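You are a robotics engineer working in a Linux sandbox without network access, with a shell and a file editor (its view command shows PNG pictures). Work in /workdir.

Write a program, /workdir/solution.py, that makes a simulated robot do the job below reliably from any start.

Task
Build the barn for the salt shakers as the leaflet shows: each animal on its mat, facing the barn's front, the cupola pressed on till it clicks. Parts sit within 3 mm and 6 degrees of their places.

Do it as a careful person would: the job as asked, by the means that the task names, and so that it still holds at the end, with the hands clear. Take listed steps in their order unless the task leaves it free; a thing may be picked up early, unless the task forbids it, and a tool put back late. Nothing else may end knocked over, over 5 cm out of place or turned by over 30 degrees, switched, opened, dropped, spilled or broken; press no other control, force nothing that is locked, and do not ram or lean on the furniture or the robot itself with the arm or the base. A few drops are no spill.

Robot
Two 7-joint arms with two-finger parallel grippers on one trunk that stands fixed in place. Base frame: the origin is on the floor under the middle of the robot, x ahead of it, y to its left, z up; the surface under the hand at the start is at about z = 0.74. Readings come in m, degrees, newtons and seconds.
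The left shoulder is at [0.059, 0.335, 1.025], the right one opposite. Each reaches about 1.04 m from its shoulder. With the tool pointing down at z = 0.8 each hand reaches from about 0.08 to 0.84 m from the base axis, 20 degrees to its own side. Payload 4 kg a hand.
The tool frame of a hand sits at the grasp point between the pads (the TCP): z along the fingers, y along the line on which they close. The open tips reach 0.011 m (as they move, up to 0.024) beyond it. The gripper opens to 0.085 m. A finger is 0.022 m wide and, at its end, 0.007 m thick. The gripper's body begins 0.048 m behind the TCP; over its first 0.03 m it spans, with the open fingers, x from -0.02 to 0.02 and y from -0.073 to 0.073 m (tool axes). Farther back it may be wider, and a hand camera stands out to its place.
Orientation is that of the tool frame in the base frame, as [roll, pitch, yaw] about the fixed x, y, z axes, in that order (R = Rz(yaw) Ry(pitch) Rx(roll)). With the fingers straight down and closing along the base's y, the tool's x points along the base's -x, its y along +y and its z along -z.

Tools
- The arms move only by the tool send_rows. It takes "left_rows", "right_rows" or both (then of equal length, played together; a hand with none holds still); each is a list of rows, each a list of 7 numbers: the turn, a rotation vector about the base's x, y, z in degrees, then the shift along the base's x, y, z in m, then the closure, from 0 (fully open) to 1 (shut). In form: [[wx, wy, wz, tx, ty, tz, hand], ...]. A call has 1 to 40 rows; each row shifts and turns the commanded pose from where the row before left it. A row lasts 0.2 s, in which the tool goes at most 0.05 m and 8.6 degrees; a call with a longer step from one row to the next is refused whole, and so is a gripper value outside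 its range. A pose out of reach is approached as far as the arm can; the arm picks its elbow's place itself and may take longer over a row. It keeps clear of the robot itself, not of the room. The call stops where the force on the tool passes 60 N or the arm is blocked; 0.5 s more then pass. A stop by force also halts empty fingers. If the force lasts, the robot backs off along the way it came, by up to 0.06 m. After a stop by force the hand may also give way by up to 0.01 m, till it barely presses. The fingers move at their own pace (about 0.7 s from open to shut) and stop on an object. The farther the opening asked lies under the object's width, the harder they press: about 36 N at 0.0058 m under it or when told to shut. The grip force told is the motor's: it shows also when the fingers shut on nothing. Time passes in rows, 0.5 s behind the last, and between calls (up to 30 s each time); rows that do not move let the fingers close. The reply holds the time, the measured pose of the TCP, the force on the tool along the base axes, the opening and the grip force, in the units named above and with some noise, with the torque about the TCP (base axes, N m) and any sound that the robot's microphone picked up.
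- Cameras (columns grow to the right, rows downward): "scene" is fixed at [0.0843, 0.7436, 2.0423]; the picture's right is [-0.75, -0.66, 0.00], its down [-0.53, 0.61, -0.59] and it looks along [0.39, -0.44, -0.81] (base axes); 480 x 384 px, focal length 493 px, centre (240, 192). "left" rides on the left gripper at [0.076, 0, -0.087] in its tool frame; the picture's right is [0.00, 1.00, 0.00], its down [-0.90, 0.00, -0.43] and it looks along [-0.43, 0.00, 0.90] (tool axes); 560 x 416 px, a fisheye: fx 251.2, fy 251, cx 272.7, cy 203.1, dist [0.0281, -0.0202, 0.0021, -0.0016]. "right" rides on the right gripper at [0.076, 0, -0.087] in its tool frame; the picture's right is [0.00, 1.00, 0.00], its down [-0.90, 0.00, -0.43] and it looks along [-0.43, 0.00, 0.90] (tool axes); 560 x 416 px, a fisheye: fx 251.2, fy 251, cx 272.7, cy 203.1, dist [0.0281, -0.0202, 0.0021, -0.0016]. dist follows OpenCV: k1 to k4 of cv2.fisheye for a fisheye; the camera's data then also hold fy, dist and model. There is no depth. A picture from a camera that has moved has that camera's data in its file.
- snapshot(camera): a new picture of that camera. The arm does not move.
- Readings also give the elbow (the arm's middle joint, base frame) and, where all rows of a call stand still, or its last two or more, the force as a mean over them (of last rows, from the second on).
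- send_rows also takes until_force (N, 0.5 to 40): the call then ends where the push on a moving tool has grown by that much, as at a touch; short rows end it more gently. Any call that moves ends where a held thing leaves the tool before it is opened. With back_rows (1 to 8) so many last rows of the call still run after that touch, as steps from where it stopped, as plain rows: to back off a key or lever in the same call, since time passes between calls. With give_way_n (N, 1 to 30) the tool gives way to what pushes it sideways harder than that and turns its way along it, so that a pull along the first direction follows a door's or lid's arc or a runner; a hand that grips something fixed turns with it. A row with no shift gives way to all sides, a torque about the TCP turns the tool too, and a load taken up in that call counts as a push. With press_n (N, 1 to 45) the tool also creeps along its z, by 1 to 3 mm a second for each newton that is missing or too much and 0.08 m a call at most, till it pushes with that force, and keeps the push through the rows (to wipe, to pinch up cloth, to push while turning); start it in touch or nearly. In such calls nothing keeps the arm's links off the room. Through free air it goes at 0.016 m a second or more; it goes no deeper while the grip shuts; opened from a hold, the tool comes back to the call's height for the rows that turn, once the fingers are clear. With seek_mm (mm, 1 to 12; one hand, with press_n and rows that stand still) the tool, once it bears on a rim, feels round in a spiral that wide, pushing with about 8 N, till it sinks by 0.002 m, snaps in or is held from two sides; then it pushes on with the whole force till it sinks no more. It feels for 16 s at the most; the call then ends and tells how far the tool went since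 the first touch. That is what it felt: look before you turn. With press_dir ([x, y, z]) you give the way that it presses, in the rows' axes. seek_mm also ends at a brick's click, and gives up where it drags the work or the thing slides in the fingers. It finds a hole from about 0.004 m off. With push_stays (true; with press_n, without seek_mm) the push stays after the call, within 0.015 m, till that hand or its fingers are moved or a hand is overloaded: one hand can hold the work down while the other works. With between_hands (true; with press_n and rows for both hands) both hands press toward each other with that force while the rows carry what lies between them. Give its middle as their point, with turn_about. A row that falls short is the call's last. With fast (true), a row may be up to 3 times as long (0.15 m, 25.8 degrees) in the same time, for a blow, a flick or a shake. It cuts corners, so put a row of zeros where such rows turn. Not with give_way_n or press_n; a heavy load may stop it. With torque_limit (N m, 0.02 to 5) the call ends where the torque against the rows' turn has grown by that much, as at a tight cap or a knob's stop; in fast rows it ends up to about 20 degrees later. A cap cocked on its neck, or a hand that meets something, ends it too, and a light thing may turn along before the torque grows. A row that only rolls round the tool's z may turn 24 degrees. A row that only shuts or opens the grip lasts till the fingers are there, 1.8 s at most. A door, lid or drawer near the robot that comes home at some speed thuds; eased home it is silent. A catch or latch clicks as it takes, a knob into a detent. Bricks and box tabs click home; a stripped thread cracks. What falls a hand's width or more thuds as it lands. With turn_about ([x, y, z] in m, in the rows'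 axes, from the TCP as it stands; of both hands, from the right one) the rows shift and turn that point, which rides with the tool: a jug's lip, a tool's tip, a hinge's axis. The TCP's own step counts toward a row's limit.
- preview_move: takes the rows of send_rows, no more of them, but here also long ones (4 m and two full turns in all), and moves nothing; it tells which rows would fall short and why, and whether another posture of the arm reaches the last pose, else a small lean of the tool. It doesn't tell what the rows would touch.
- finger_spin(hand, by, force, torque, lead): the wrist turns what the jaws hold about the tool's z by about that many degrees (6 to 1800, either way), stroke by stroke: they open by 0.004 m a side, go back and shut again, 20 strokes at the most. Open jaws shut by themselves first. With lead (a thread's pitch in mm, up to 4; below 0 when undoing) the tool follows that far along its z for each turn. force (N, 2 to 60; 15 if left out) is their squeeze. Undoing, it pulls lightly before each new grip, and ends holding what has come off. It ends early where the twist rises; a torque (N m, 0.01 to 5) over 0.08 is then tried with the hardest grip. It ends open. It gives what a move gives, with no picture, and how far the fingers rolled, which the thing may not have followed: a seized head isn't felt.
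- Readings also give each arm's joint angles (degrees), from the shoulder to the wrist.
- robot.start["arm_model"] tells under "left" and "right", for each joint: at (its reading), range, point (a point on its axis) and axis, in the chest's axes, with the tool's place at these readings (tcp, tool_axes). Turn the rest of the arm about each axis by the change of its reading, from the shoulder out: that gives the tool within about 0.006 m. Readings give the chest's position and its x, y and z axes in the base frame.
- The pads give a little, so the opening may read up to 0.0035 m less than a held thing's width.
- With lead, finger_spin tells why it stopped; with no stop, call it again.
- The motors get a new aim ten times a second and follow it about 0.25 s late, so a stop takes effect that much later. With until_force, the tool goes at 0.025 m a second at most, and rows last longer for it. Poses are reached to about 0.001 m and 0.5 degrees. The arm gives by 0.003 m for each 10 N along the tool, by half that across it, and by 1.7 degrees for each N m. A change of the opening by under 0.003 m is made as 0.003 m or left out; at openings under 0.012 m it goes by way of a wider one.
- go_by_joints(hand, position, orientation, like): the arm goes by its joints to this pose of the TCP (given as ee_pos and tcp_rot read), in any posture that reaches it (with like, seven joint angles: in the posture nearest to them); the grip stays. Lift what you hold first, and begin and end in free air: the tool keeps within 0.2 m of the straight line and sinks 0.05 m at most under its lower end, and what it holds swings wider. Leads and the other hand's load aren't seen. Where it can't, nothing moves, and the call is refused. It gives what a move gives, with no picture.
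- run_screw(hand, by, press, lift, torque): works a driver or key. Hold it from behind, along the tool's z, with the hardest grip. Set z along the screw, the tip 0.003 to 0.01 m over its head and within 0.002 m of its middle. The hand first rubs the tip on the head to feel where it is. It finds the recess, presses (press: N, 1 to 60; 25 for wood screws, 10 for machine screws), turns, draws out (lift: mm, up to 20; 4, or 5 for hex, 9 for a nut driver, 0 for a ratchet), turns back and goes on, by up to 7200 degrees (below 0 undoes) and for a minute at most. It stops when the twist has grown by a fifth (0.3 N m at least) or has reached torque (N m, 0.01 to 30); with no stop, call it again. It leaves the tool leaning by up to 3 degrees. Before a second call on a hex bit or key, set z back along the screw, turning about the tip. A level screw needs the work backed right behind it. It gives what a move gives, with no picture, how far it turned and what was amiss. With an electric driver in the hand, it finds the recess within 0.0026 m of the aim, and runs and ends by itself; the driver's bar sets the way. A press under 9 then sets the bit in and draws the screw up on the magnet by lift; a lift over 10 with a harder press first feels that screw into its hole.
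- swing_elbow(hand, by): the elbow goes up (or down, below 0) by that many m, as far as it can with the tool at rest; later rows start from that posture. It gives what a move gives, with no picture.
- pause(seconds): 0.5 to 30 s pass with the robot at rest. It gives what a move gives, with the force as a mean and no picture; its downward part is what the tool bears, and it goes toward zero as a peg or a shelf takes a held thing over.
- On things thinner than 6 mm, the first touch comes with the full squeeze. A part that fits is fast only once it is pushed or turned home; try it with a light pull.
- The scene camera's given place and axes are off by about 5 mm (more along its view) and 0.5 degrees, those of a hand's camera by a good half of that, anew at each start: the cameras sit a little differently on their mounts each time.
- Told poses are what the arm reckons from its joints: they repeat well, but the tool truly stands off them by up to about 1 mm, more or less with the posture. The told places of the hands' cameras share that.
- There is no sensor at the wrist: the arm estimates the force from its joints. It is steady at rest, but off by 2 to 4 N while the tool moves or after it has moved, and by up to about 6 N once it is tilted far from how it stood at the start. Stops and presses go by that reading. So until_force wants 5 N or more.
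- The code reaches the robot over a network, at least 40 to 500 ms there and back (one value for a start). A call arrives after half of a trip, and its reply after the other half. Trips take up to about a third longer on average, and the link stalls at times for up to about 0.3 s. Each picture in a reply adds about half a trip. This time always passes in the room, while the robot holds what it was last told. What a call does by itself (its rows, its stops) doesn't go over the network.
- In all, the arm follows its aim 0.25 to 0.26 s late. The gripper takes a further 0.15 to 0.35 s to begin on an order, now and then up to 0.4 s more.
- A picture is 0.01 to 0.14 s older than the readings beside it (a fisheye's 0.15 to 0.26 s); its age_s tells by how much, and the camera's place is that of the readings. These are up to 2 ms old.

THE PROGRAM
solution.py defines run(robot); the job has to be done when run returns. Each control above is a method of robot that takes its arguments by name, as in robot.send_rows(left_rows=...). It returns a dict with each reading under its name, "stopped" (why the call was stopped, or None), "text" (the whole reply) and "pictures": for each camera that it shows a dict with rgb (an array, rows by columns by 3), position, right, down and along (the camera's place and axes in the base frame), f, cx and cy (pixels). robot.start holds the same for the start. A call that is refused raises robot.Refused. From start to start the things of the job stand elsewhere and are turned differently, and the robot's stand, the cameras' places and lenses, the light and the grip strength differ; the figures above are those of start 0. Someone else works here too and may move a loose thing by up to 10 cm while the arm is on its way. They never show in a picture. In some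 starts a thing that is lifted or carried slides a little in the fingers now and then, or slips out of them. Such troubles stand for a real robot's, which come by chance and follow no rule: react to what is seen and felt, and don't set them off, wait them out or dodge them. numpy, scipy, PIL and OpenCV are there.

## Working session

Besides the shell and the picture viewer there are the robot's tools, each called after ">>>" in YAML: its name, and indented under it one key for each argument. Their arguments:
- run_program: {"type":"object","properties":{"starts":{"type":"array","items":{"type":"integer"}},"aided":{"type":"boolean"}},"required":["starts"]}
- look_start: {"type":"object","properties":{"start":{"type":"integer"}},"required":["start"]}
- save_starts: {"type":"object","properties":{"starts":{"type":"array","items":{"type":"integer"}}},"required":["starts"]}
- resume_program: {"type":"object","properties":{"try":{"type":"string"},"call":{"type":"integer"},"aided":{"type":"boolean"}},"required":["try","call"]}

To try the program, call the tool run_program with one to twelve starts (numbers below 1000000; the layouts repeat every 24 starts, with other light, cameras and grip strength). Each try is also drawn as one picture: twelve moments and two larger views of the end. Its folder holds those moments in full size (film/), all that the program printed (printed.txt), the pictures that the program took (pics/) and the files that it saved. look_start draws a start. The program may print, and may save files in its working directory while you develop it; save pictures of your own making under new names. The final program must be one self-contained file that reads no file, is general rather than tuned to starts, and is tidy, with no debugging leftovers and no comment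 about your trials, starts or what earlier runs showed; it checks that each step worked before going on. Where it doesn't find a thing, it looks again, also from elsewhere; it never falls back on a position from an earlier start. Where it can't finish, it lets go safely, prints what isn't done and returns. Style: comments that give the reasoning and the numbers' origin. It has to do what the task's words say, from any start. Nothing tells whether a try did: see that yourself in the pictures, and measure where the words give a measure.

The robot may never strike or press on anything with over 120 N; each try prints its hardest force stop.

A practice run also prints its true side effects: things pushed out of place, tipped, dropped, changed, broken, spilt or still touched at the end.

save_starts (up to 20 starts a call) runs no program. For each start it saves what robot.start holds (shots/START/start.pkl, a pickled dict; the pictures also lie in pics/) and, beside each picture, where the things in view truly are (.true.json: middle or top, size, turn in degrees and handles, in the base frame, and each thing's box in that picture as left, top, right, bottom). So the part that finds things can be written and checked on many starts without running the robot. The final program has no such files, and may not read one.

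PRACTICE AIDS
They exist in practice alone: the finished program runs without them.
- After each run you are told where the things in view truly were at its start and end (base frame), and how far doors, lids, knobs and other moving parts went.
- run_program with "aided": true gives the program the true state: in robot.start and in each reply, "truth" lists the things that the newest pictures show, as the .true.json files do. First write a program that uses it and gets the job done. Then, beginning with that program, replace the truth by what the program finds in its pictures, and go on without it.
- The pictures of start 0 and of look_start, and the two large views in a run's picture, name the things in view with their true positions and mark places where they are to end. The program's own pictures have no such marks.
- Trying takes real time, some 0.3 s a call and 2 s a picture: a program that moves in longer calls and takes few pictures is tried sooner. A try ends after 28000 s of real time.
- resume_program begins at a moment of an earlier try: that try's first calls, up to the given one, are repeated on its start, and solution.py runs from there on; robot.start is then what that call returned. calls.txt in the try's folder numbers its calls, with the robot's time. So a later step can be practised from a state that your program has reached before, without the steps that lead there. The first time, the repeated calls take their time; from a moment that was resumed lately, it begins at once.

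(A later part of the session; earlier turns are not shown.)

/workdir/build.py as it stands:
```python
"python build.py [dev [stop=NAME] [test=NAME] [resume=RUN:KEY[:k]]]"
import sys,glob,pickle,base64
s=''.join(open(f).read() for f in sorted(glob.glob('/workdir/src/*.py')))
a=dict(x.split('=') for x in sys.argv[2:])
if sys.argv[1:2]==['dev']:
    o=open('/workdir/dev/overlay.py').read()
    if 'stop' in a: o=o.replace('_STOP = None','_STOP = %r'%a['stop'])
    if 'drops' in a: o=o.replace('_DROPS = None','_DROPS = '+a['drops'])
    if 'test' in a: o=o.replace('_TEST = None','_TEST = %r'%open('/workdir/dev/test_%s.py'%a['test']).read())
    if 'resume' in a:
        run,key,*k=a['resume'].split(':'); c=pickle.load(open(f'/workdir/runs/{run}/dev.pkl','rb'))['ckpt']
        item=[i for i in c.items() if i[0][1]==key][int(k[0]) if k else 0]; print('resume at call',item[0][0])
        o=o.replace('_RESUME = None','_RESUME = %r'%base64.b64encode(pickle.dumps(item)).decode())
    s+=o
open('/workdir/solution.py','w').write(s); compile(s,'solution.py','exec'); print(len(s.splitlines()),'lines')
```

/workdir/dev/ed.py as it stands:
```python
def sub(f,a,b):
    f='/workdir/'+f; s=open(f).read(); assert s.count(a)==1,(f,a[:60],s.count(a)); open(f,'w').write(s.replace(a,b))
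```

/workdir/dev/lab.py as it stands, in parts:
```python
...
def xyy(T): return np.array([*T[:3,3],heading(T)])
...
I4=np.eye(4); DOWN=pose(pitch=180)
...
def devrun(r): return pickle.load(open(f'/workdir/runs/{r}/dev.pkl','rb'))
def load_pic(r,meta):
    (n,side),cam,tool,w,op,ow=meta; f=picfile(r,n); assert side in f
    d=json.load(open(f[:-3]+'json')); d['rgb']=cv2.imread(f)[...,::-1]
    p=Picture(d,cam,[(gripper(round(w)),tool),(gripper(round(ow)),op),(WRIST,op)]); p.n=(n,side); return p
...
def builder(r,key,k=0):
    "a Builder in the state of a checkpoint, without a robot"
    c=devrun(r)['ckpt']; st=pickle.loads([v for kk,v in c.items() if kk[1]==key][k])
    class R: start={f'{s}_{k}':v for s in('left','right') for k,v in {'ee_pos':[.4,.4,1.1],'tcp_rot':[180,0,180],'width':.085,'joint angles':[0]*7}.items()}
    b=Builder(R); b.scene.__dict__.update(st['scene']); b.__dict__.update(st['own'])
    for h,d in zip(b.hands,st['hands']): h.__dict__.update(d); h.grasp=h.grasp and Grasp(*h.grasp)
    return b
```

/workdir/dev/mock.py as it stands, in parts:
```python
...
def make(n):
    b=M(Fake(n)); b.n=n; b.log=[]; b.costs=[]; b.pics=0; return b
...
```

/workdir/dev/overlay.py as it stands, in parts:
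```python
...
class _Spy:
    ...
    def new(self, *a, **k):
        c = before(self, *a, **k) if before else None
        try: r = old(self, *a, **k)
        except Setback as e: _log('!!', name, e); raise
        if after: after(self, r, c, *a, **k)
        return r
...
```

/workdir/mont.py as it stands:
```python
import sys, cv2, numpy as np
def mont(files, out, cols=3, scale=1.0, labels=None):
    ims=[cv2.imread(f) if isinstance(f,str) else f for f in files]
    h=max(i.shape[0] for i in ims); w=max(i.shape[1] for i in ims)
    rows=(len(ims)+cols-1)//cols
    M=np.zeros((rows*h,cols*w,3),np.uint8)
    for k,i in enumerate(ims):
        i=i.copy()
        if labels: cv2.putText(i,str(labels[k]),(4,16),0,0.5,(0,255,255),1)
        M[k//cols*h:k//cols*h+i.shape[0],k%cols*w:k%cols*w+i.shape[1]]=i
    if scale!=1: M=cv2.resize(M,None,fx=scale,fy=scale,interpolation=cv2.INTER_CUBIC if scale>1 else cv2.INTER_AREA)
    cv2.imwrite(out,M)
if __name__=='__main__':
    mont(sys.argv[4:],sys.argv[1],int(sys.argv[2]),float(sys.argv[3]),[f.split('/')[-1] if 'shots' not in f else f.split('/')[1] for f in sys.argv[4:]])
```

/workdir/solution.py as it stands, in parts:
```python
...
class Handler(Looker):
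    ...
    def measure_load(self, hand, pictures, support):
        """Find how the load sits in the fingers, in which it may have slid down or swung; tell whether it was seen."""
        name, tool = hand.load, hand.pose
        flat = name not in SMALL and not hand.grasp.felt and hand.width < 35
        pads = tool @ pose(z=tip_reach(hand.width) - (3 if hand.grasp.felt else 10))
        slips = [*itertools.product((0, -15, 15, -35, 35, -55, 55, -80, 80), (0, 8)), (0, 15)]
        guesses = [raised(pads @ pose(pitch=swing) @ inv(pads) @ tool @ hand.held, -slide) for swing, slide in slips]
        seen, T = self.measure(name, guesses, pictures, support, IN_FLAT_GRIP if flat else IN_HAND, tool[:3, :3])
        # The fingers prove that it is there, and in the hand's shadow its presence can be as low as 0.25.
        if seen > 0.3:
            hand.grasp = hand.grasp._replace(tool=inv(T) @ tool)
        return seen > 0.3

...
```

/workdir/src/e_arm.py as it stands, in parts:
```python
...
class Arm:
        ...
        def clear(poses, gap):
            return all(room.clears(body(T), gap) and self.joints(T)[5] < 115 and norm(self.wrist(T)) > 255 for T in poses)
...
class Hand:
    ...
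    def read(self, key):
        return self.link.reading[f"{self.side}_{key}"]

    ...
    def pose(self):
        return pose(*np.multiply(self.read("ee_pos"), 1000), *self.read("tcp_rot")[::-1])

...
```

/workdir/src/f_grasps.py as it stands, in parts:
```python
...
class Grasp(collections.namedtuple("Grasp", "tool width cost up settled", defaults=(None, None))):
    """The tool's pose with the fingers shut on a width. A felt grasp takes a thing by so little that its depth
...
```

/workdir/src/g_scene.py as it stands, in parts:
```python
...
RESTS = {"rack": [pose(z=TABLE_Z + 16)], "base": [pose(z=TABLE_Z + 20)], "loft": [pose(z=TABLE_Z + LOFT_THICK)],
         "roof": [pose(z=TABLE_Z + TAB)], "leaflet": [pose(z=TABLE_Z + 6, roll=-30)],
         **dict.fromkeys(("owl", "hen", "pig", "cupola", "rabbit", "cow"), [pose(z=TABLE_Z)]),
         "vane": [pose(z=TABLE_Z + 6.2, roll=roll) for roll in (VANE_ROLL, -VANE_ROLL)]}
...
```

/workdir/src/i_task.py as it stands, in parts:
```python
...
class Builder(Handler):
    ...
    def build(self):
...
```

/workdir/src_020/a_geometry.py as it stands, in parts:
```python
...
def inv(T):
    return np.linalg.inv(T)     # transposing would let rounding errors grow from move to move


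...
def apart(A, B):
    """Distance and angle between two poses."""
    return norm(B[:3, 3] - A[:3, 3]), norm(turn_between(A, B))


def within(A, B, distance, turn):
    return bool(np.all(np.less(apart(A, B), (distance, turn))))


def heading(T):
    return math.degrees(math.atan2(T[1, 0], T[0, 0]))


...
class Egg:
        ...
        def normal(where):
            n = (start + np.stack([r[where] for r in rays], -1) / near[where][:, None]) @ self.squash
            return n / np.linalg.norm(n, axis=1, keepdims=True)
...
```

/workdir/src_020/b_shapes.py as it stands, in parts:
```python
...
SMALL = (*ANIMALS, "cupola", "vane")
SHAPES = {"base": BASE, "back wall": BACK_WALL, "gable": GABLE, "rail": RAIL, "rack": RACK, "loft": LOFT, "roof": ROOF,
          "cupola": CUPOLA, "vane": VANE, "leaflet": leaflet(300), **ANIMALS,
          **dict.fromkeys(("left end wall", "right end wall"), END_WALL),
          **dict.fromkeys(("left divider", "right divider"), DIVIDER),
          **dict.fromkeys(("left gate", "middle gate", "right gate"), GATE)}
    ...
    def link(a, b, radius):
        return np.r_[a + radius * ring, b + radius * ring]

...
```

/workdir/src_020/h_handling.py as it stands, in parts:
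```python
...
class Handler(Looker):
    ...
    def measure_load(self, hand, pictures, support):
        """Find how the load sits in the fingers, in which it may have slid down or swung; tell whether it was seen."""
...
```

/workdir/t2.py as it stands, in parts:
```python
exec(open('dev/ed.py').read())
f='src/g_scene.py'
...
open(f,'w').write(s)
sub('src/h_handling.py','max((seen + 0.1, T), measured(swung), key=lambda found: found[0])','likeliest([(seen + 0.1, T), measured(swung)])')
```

View /workdir/v/a.png

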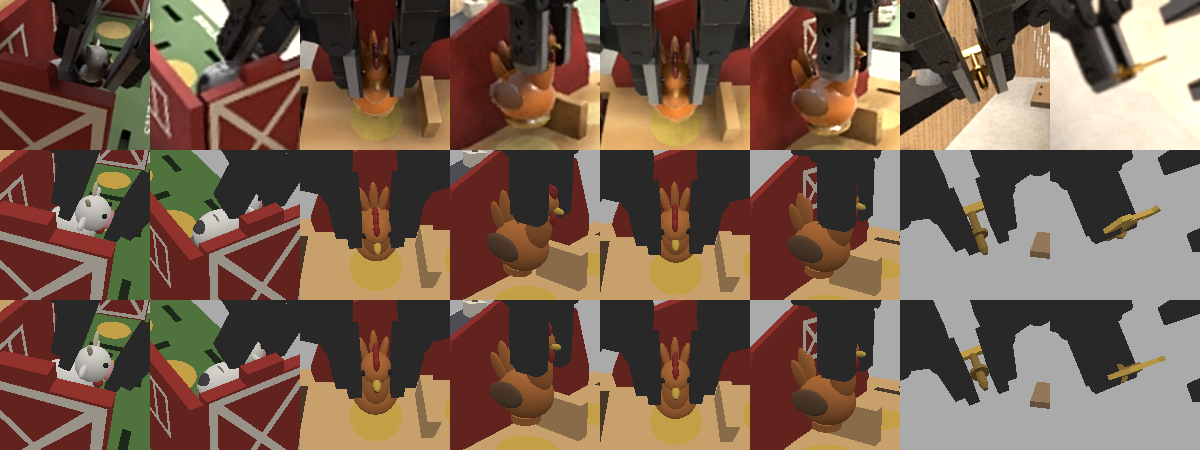

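```bash
cd /workdir && cat > t.py <<'EOF'
exec(open('dev/lab.py').read())
class H: pass
runs=['020_start%d'%s for s in (45,44,53,51,46,47,48,54,58,65,50,60)][int(sys.argv[1])::2]
b=builder('020_start53','vane'); _fit=fit; F=[]
def fit(*a,**k):
    r=_fit(*a,**k)
    if k.get('levels')==(5,3,1.7): F.append(r)
    return r
b.confirm=lambda *a:None; b.scene.align=lambda *a:None
out=[]
for r in runs:
    E=devrun(r)['events']
    for i,e in enumerate(E):
        if e['kind']=='guess' and e['loads'] and not (i and E[i-1]['kind']=='measure' and E[i-1]['n']==e['n']) and (e['name'] in SMALL or e['n']%3==0):
            res=[x for x in E[i:] if x['kind']=='measure' and x['n']==e['n']]
            if not res: continue
            old=res[0]['T']; name=e['name']
            b.scene.poses,b.scene.supports=dict(e['poses']),e['supports']; P=[load_pic(r,m) for m in e['pics']]
            h=H(); h.load=name; h.pose=e['pics'][0][2]; h.width=e['pics'][0][3]; h.held=inv(h.pose)@e['T']
            h.grasp=Grasp(inv(h.held),h.width,0,np.ones(3) if name=='base' or name=='vane' and h.width>8 else None)
            F.clear(); b.measure_load(h,P,None); new=h.pose@inv(h.grasp.tool); m=pose(*SHAPES[name].middle)
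            near=max([f.score for f in F if within(f.pose@m,old@m,2.5,6)],default=0); far=max([f.score for f in F if not within(f.pose@m,old@m,2.5,6)],default=0)
            out.append(near-far)
            if near-far<0.04: print(r[-2:],e['n'],name,'near %.2f far %.2f'%(near,far),'old shift %.1f %.1f'%apart(e['T']@m,old@m),'new vs old %.1f %.1f'%apart(old@m,new@m),flush=True)
print(len(out),np.percentile(out,[5,25,50]))
EOF
timeout 570 python t.py 0 > v/m1.txt 2>&1 & timeout 570 python t.py 1 > v/m2.txt 2>&1; wait; cat v/m1.txt v/m2.txt
```

```text
45 122 cow near 0.47 far 0.45 old shift 0.3 1.1 new vs old 0.2 1.0
45 294 left gate near 0.77 far 0.77 old shift 0.9 1.1 new vs old 0.3 0.6
45 485 vane near 0.00 far 0.82 old shift 18.0 4.9 new vs old 9.5 48.5
45 496 vane near 0.00 far 0.41 old shift 11.0 8.2 new vs old 11.0 8.2
53 212 cow near 0.53 far 0.50 old shift 0.9 1.2 new vs old 0.4 0.6
53 342 middle gate near 0.70 far 0.72 old shift 10.1 3.2 new vs old 0.7 2.9
53 558 vane near 0.45 far 0.68 old shift 3.0 3.3 new vs old 5.7 34.0
46 159 right divider near 0.81 far 0.78 old shift 0.7 0.4 new vs old 0.4 0.2
48 61 vane near 0.74 far 0.71 old shift 1.6 3.0 new vs old 0.2 0.4
48 189 cow near 0.46 far 0.48 old shift 0.9 1.5 new vs old 2.8 1.2
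48 209 pig near 0.55 far 0.54 old shift 0.9 0.5 new vs old 0.5 2.3
58 35 pig near 0.60 far 0.59 old shift 1.8 1.0 new vs old 1.0 0.9
50 160 cow near 0.49 far 0.52 old shift 2.0 2.3 new vs old 1.8 0.7
50 432 owl near 0.49 far 0.49 old shift 1.0 0.2 new vs old 0.7 0.2
50 456 rail near 0.80 far 0.76 old shift 0.3 0.2 new vs old 1.1 0.0
95 [-0.02  0.07  0.13]
44 149 cow near 0.52 far 0.54 old shift 1.7 3.4 new vs old 1.0 0.6
44 168 pig near 0.59 far 0.57 old shift 0.9 2.2 new vs old 0.3 1.0
44 210 right divider near 0.84 far 0.81 old shift 0.9 0.6 new vs old 0.9 0.5
44 373 hen near 0.51 far 0.48 old shift 1.4 1.6 new vs old 0.1 0.9
51 58 vane near 0.68 far 0.68 old shift 1.5 1.2 new vs old 0.4 1.5
51 376 hen near 0.52 far 0.53 old shift 1.4 1.3 new vs old 1.2 3.5
47 52 hen near 0.56 far 0.59 old shift 1.6 2.9 new vs old 1.1 4.9
47 75 vane near 0.86 far 0.87 old shift 3.0 3.4 new vs old 1.5 5.5
47 180 cow near 0.50 far 0.46 old shift 1.0 1.1 new vs old 1.6 1.2
47 200 pig near 0.00 far 0.56 old shift 0.9 1.7 new vs old 2.8 1.7
47 264 left divider near 0.78 far 0.75 old shift 0.8 1.1 new vs old 0.6 0.4
47 285 right gate near 0.81 far 0.79 old shift 0.9 0.4 new vs old 2.4 0.9
47 345 middle gate near 0.77 far 0.77 old shift 1.4 0.2 new vs old 2.1 2.8
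47 348 middle gate near 0.80 far 0.78 old shift 0.5 0.0 new vs old 2.4 2.8
47 433 hen near 0.46 far 0.50 old shift 1.5 2.1 new vs old 1.7 3.6
47 552 vane near 0.55 far 0.53 old shift 1.0 0.9 new vs old 0.2 0.6
54 39 vane near 0.75 far 0.71 old shift 1.3 1.2 new vs old 0.0 0.1
54 143 cow near 0.54 far 0.54 old shift 1.5 2.0 new vs old 0.5 0.8
54 297 middle gate near 0.83 far 0.82 old shift 1.4 0.0 new vs old 1.0 0.7
54 555 vane near 0.52 far 0.49 old shift 0.8 2.6 new vs old 0.4 0.8
65 139 cow near 0.52 far 0.55 old shift 1.6 4.0 new vs old 0.7 1.0
65 158 pig near 0.57 far 0.56 old shift 1.1 1.1 new vs old 0.7 1.1
65 357 hen near 0.48 far 0.46 old shift 0.8 0.6 new vs old 0.5 0.3
65 488 vane near 0.63 far 0.63 old shift 0.9 0.6 new vs old 0.3 2.3
60 54 owl near 0.48 far 0.46 old shift 0.7 7.8 new vs old 0.0 0.2
60 96 back wall near 0.00 far 0.92 old shift 1.0 0.0 new vs old 3.1 0.1
60 160 cow near 0.43 far 0.44 old shift 1.4 0.6 new vs old 1.8 1.3
94 [-0.03  0.03  0.1 ]
```

```bash
cd /workdir && cat > t.py <<'EOF'
exec(open('dev/ed.py').read())
sub('src/h_handling.py','''        guess = max(rough, key=lambda found: (possible(found.pose), found.score)).pose
''','''        # Fits of a half-hidden thing differ by some 0.03 for no reason; the first guess, the expected one, wins such ties.
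        guess = max(rough, key=lambda found: (possible(found.pose), found.score + 0.04 * (found is rough[0]))).pose
''')
sub('src/h_handling.py','[(swing, 0) for swing in range(-90, 91, 15)]','[(swing, 0) for swing in sorted(range(-90, 91, 15), key=abs)]')
sub('src/h_handling.py','[(0, 15), *itertools.product((0, -15, 15, -35, 35, -55, 55, -80, 80), (0, 8))]','[*itertools.product((0, -15, 15, -35, 35, -55, 55, -80, 80), (0, 8)), (0, 15)]')
EOF
python t.py; cat > dev/jitter.py <<'EOF'
"mock with jittered poses (as other starts of a layout measure them), and with things moved by someone. python dev/jitter.py seed count"
import sys; sys.argv,args=sys.argv[:1],sys.argv[1:]
src=open('/workdir/dev/mock.py').read().split("if __name__")[0]; exec(src)
import io
_layout=layout
for seed in range(int(args[0]),int(args[0])+int(args[1])):
    rng=np.random.default_rng(seed); n=seed%24
    def layout(n):
        o=_layout(n)
        for k in RESTS:
            if k in o: o[k]=pose(*o[k][:2,3]+rng.normal(0,1,2),o[k][2,3],heading(o[k])+rng.normal(0,0.7 if k not in SMALL else 2))
        return o
    b=make(n); f=b.link.robot; t=time.time(); res='OK'
    def find(name): b.log.append('FIND')
    b.find=find
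    try:
        with contextlib.redirect_stdout(io.StringIO()): b.build()
    except RuntimeError as e: res='FAIL %s'%e
    except Exception: res=traceback.format_exc()
    print(seed,n,res,'base',xyy(b.scene.poses.get('base',I4)).round(),'moves',len(b.costs),'shoves',b.log.count('FIND'),'cpu %.0fs'%(time.time()-t),[(float(c),k) for c,k in sorted(b.costs)[-3:] if c>3],flush=True)
EOF
python build.py dev; (nohup python dev/jitter.py 0 48 > v/j1.txt 2>&1 &)
```

```text
2593 lines
```

```bash
cd /workdir && cat v/j1.txt | cut -c1-220 && ps aux | grep jitter | head -3 && wc -l src/*.py
```

```text
agent     9516  0.0  0.0   4320  2632 ?        S    01:09   0:00 grep jitter
   259 src/a_geometry.py
   220 src/b_shapes.py
   248 src/c_vision.py
   129 src/d_search.py
   240 src/e_arm.py
   301 src/f_grasps.py
   263 src/g_scene.py
   492 src/h_handling.py
   318 src/i_task.py
  2470 total
```

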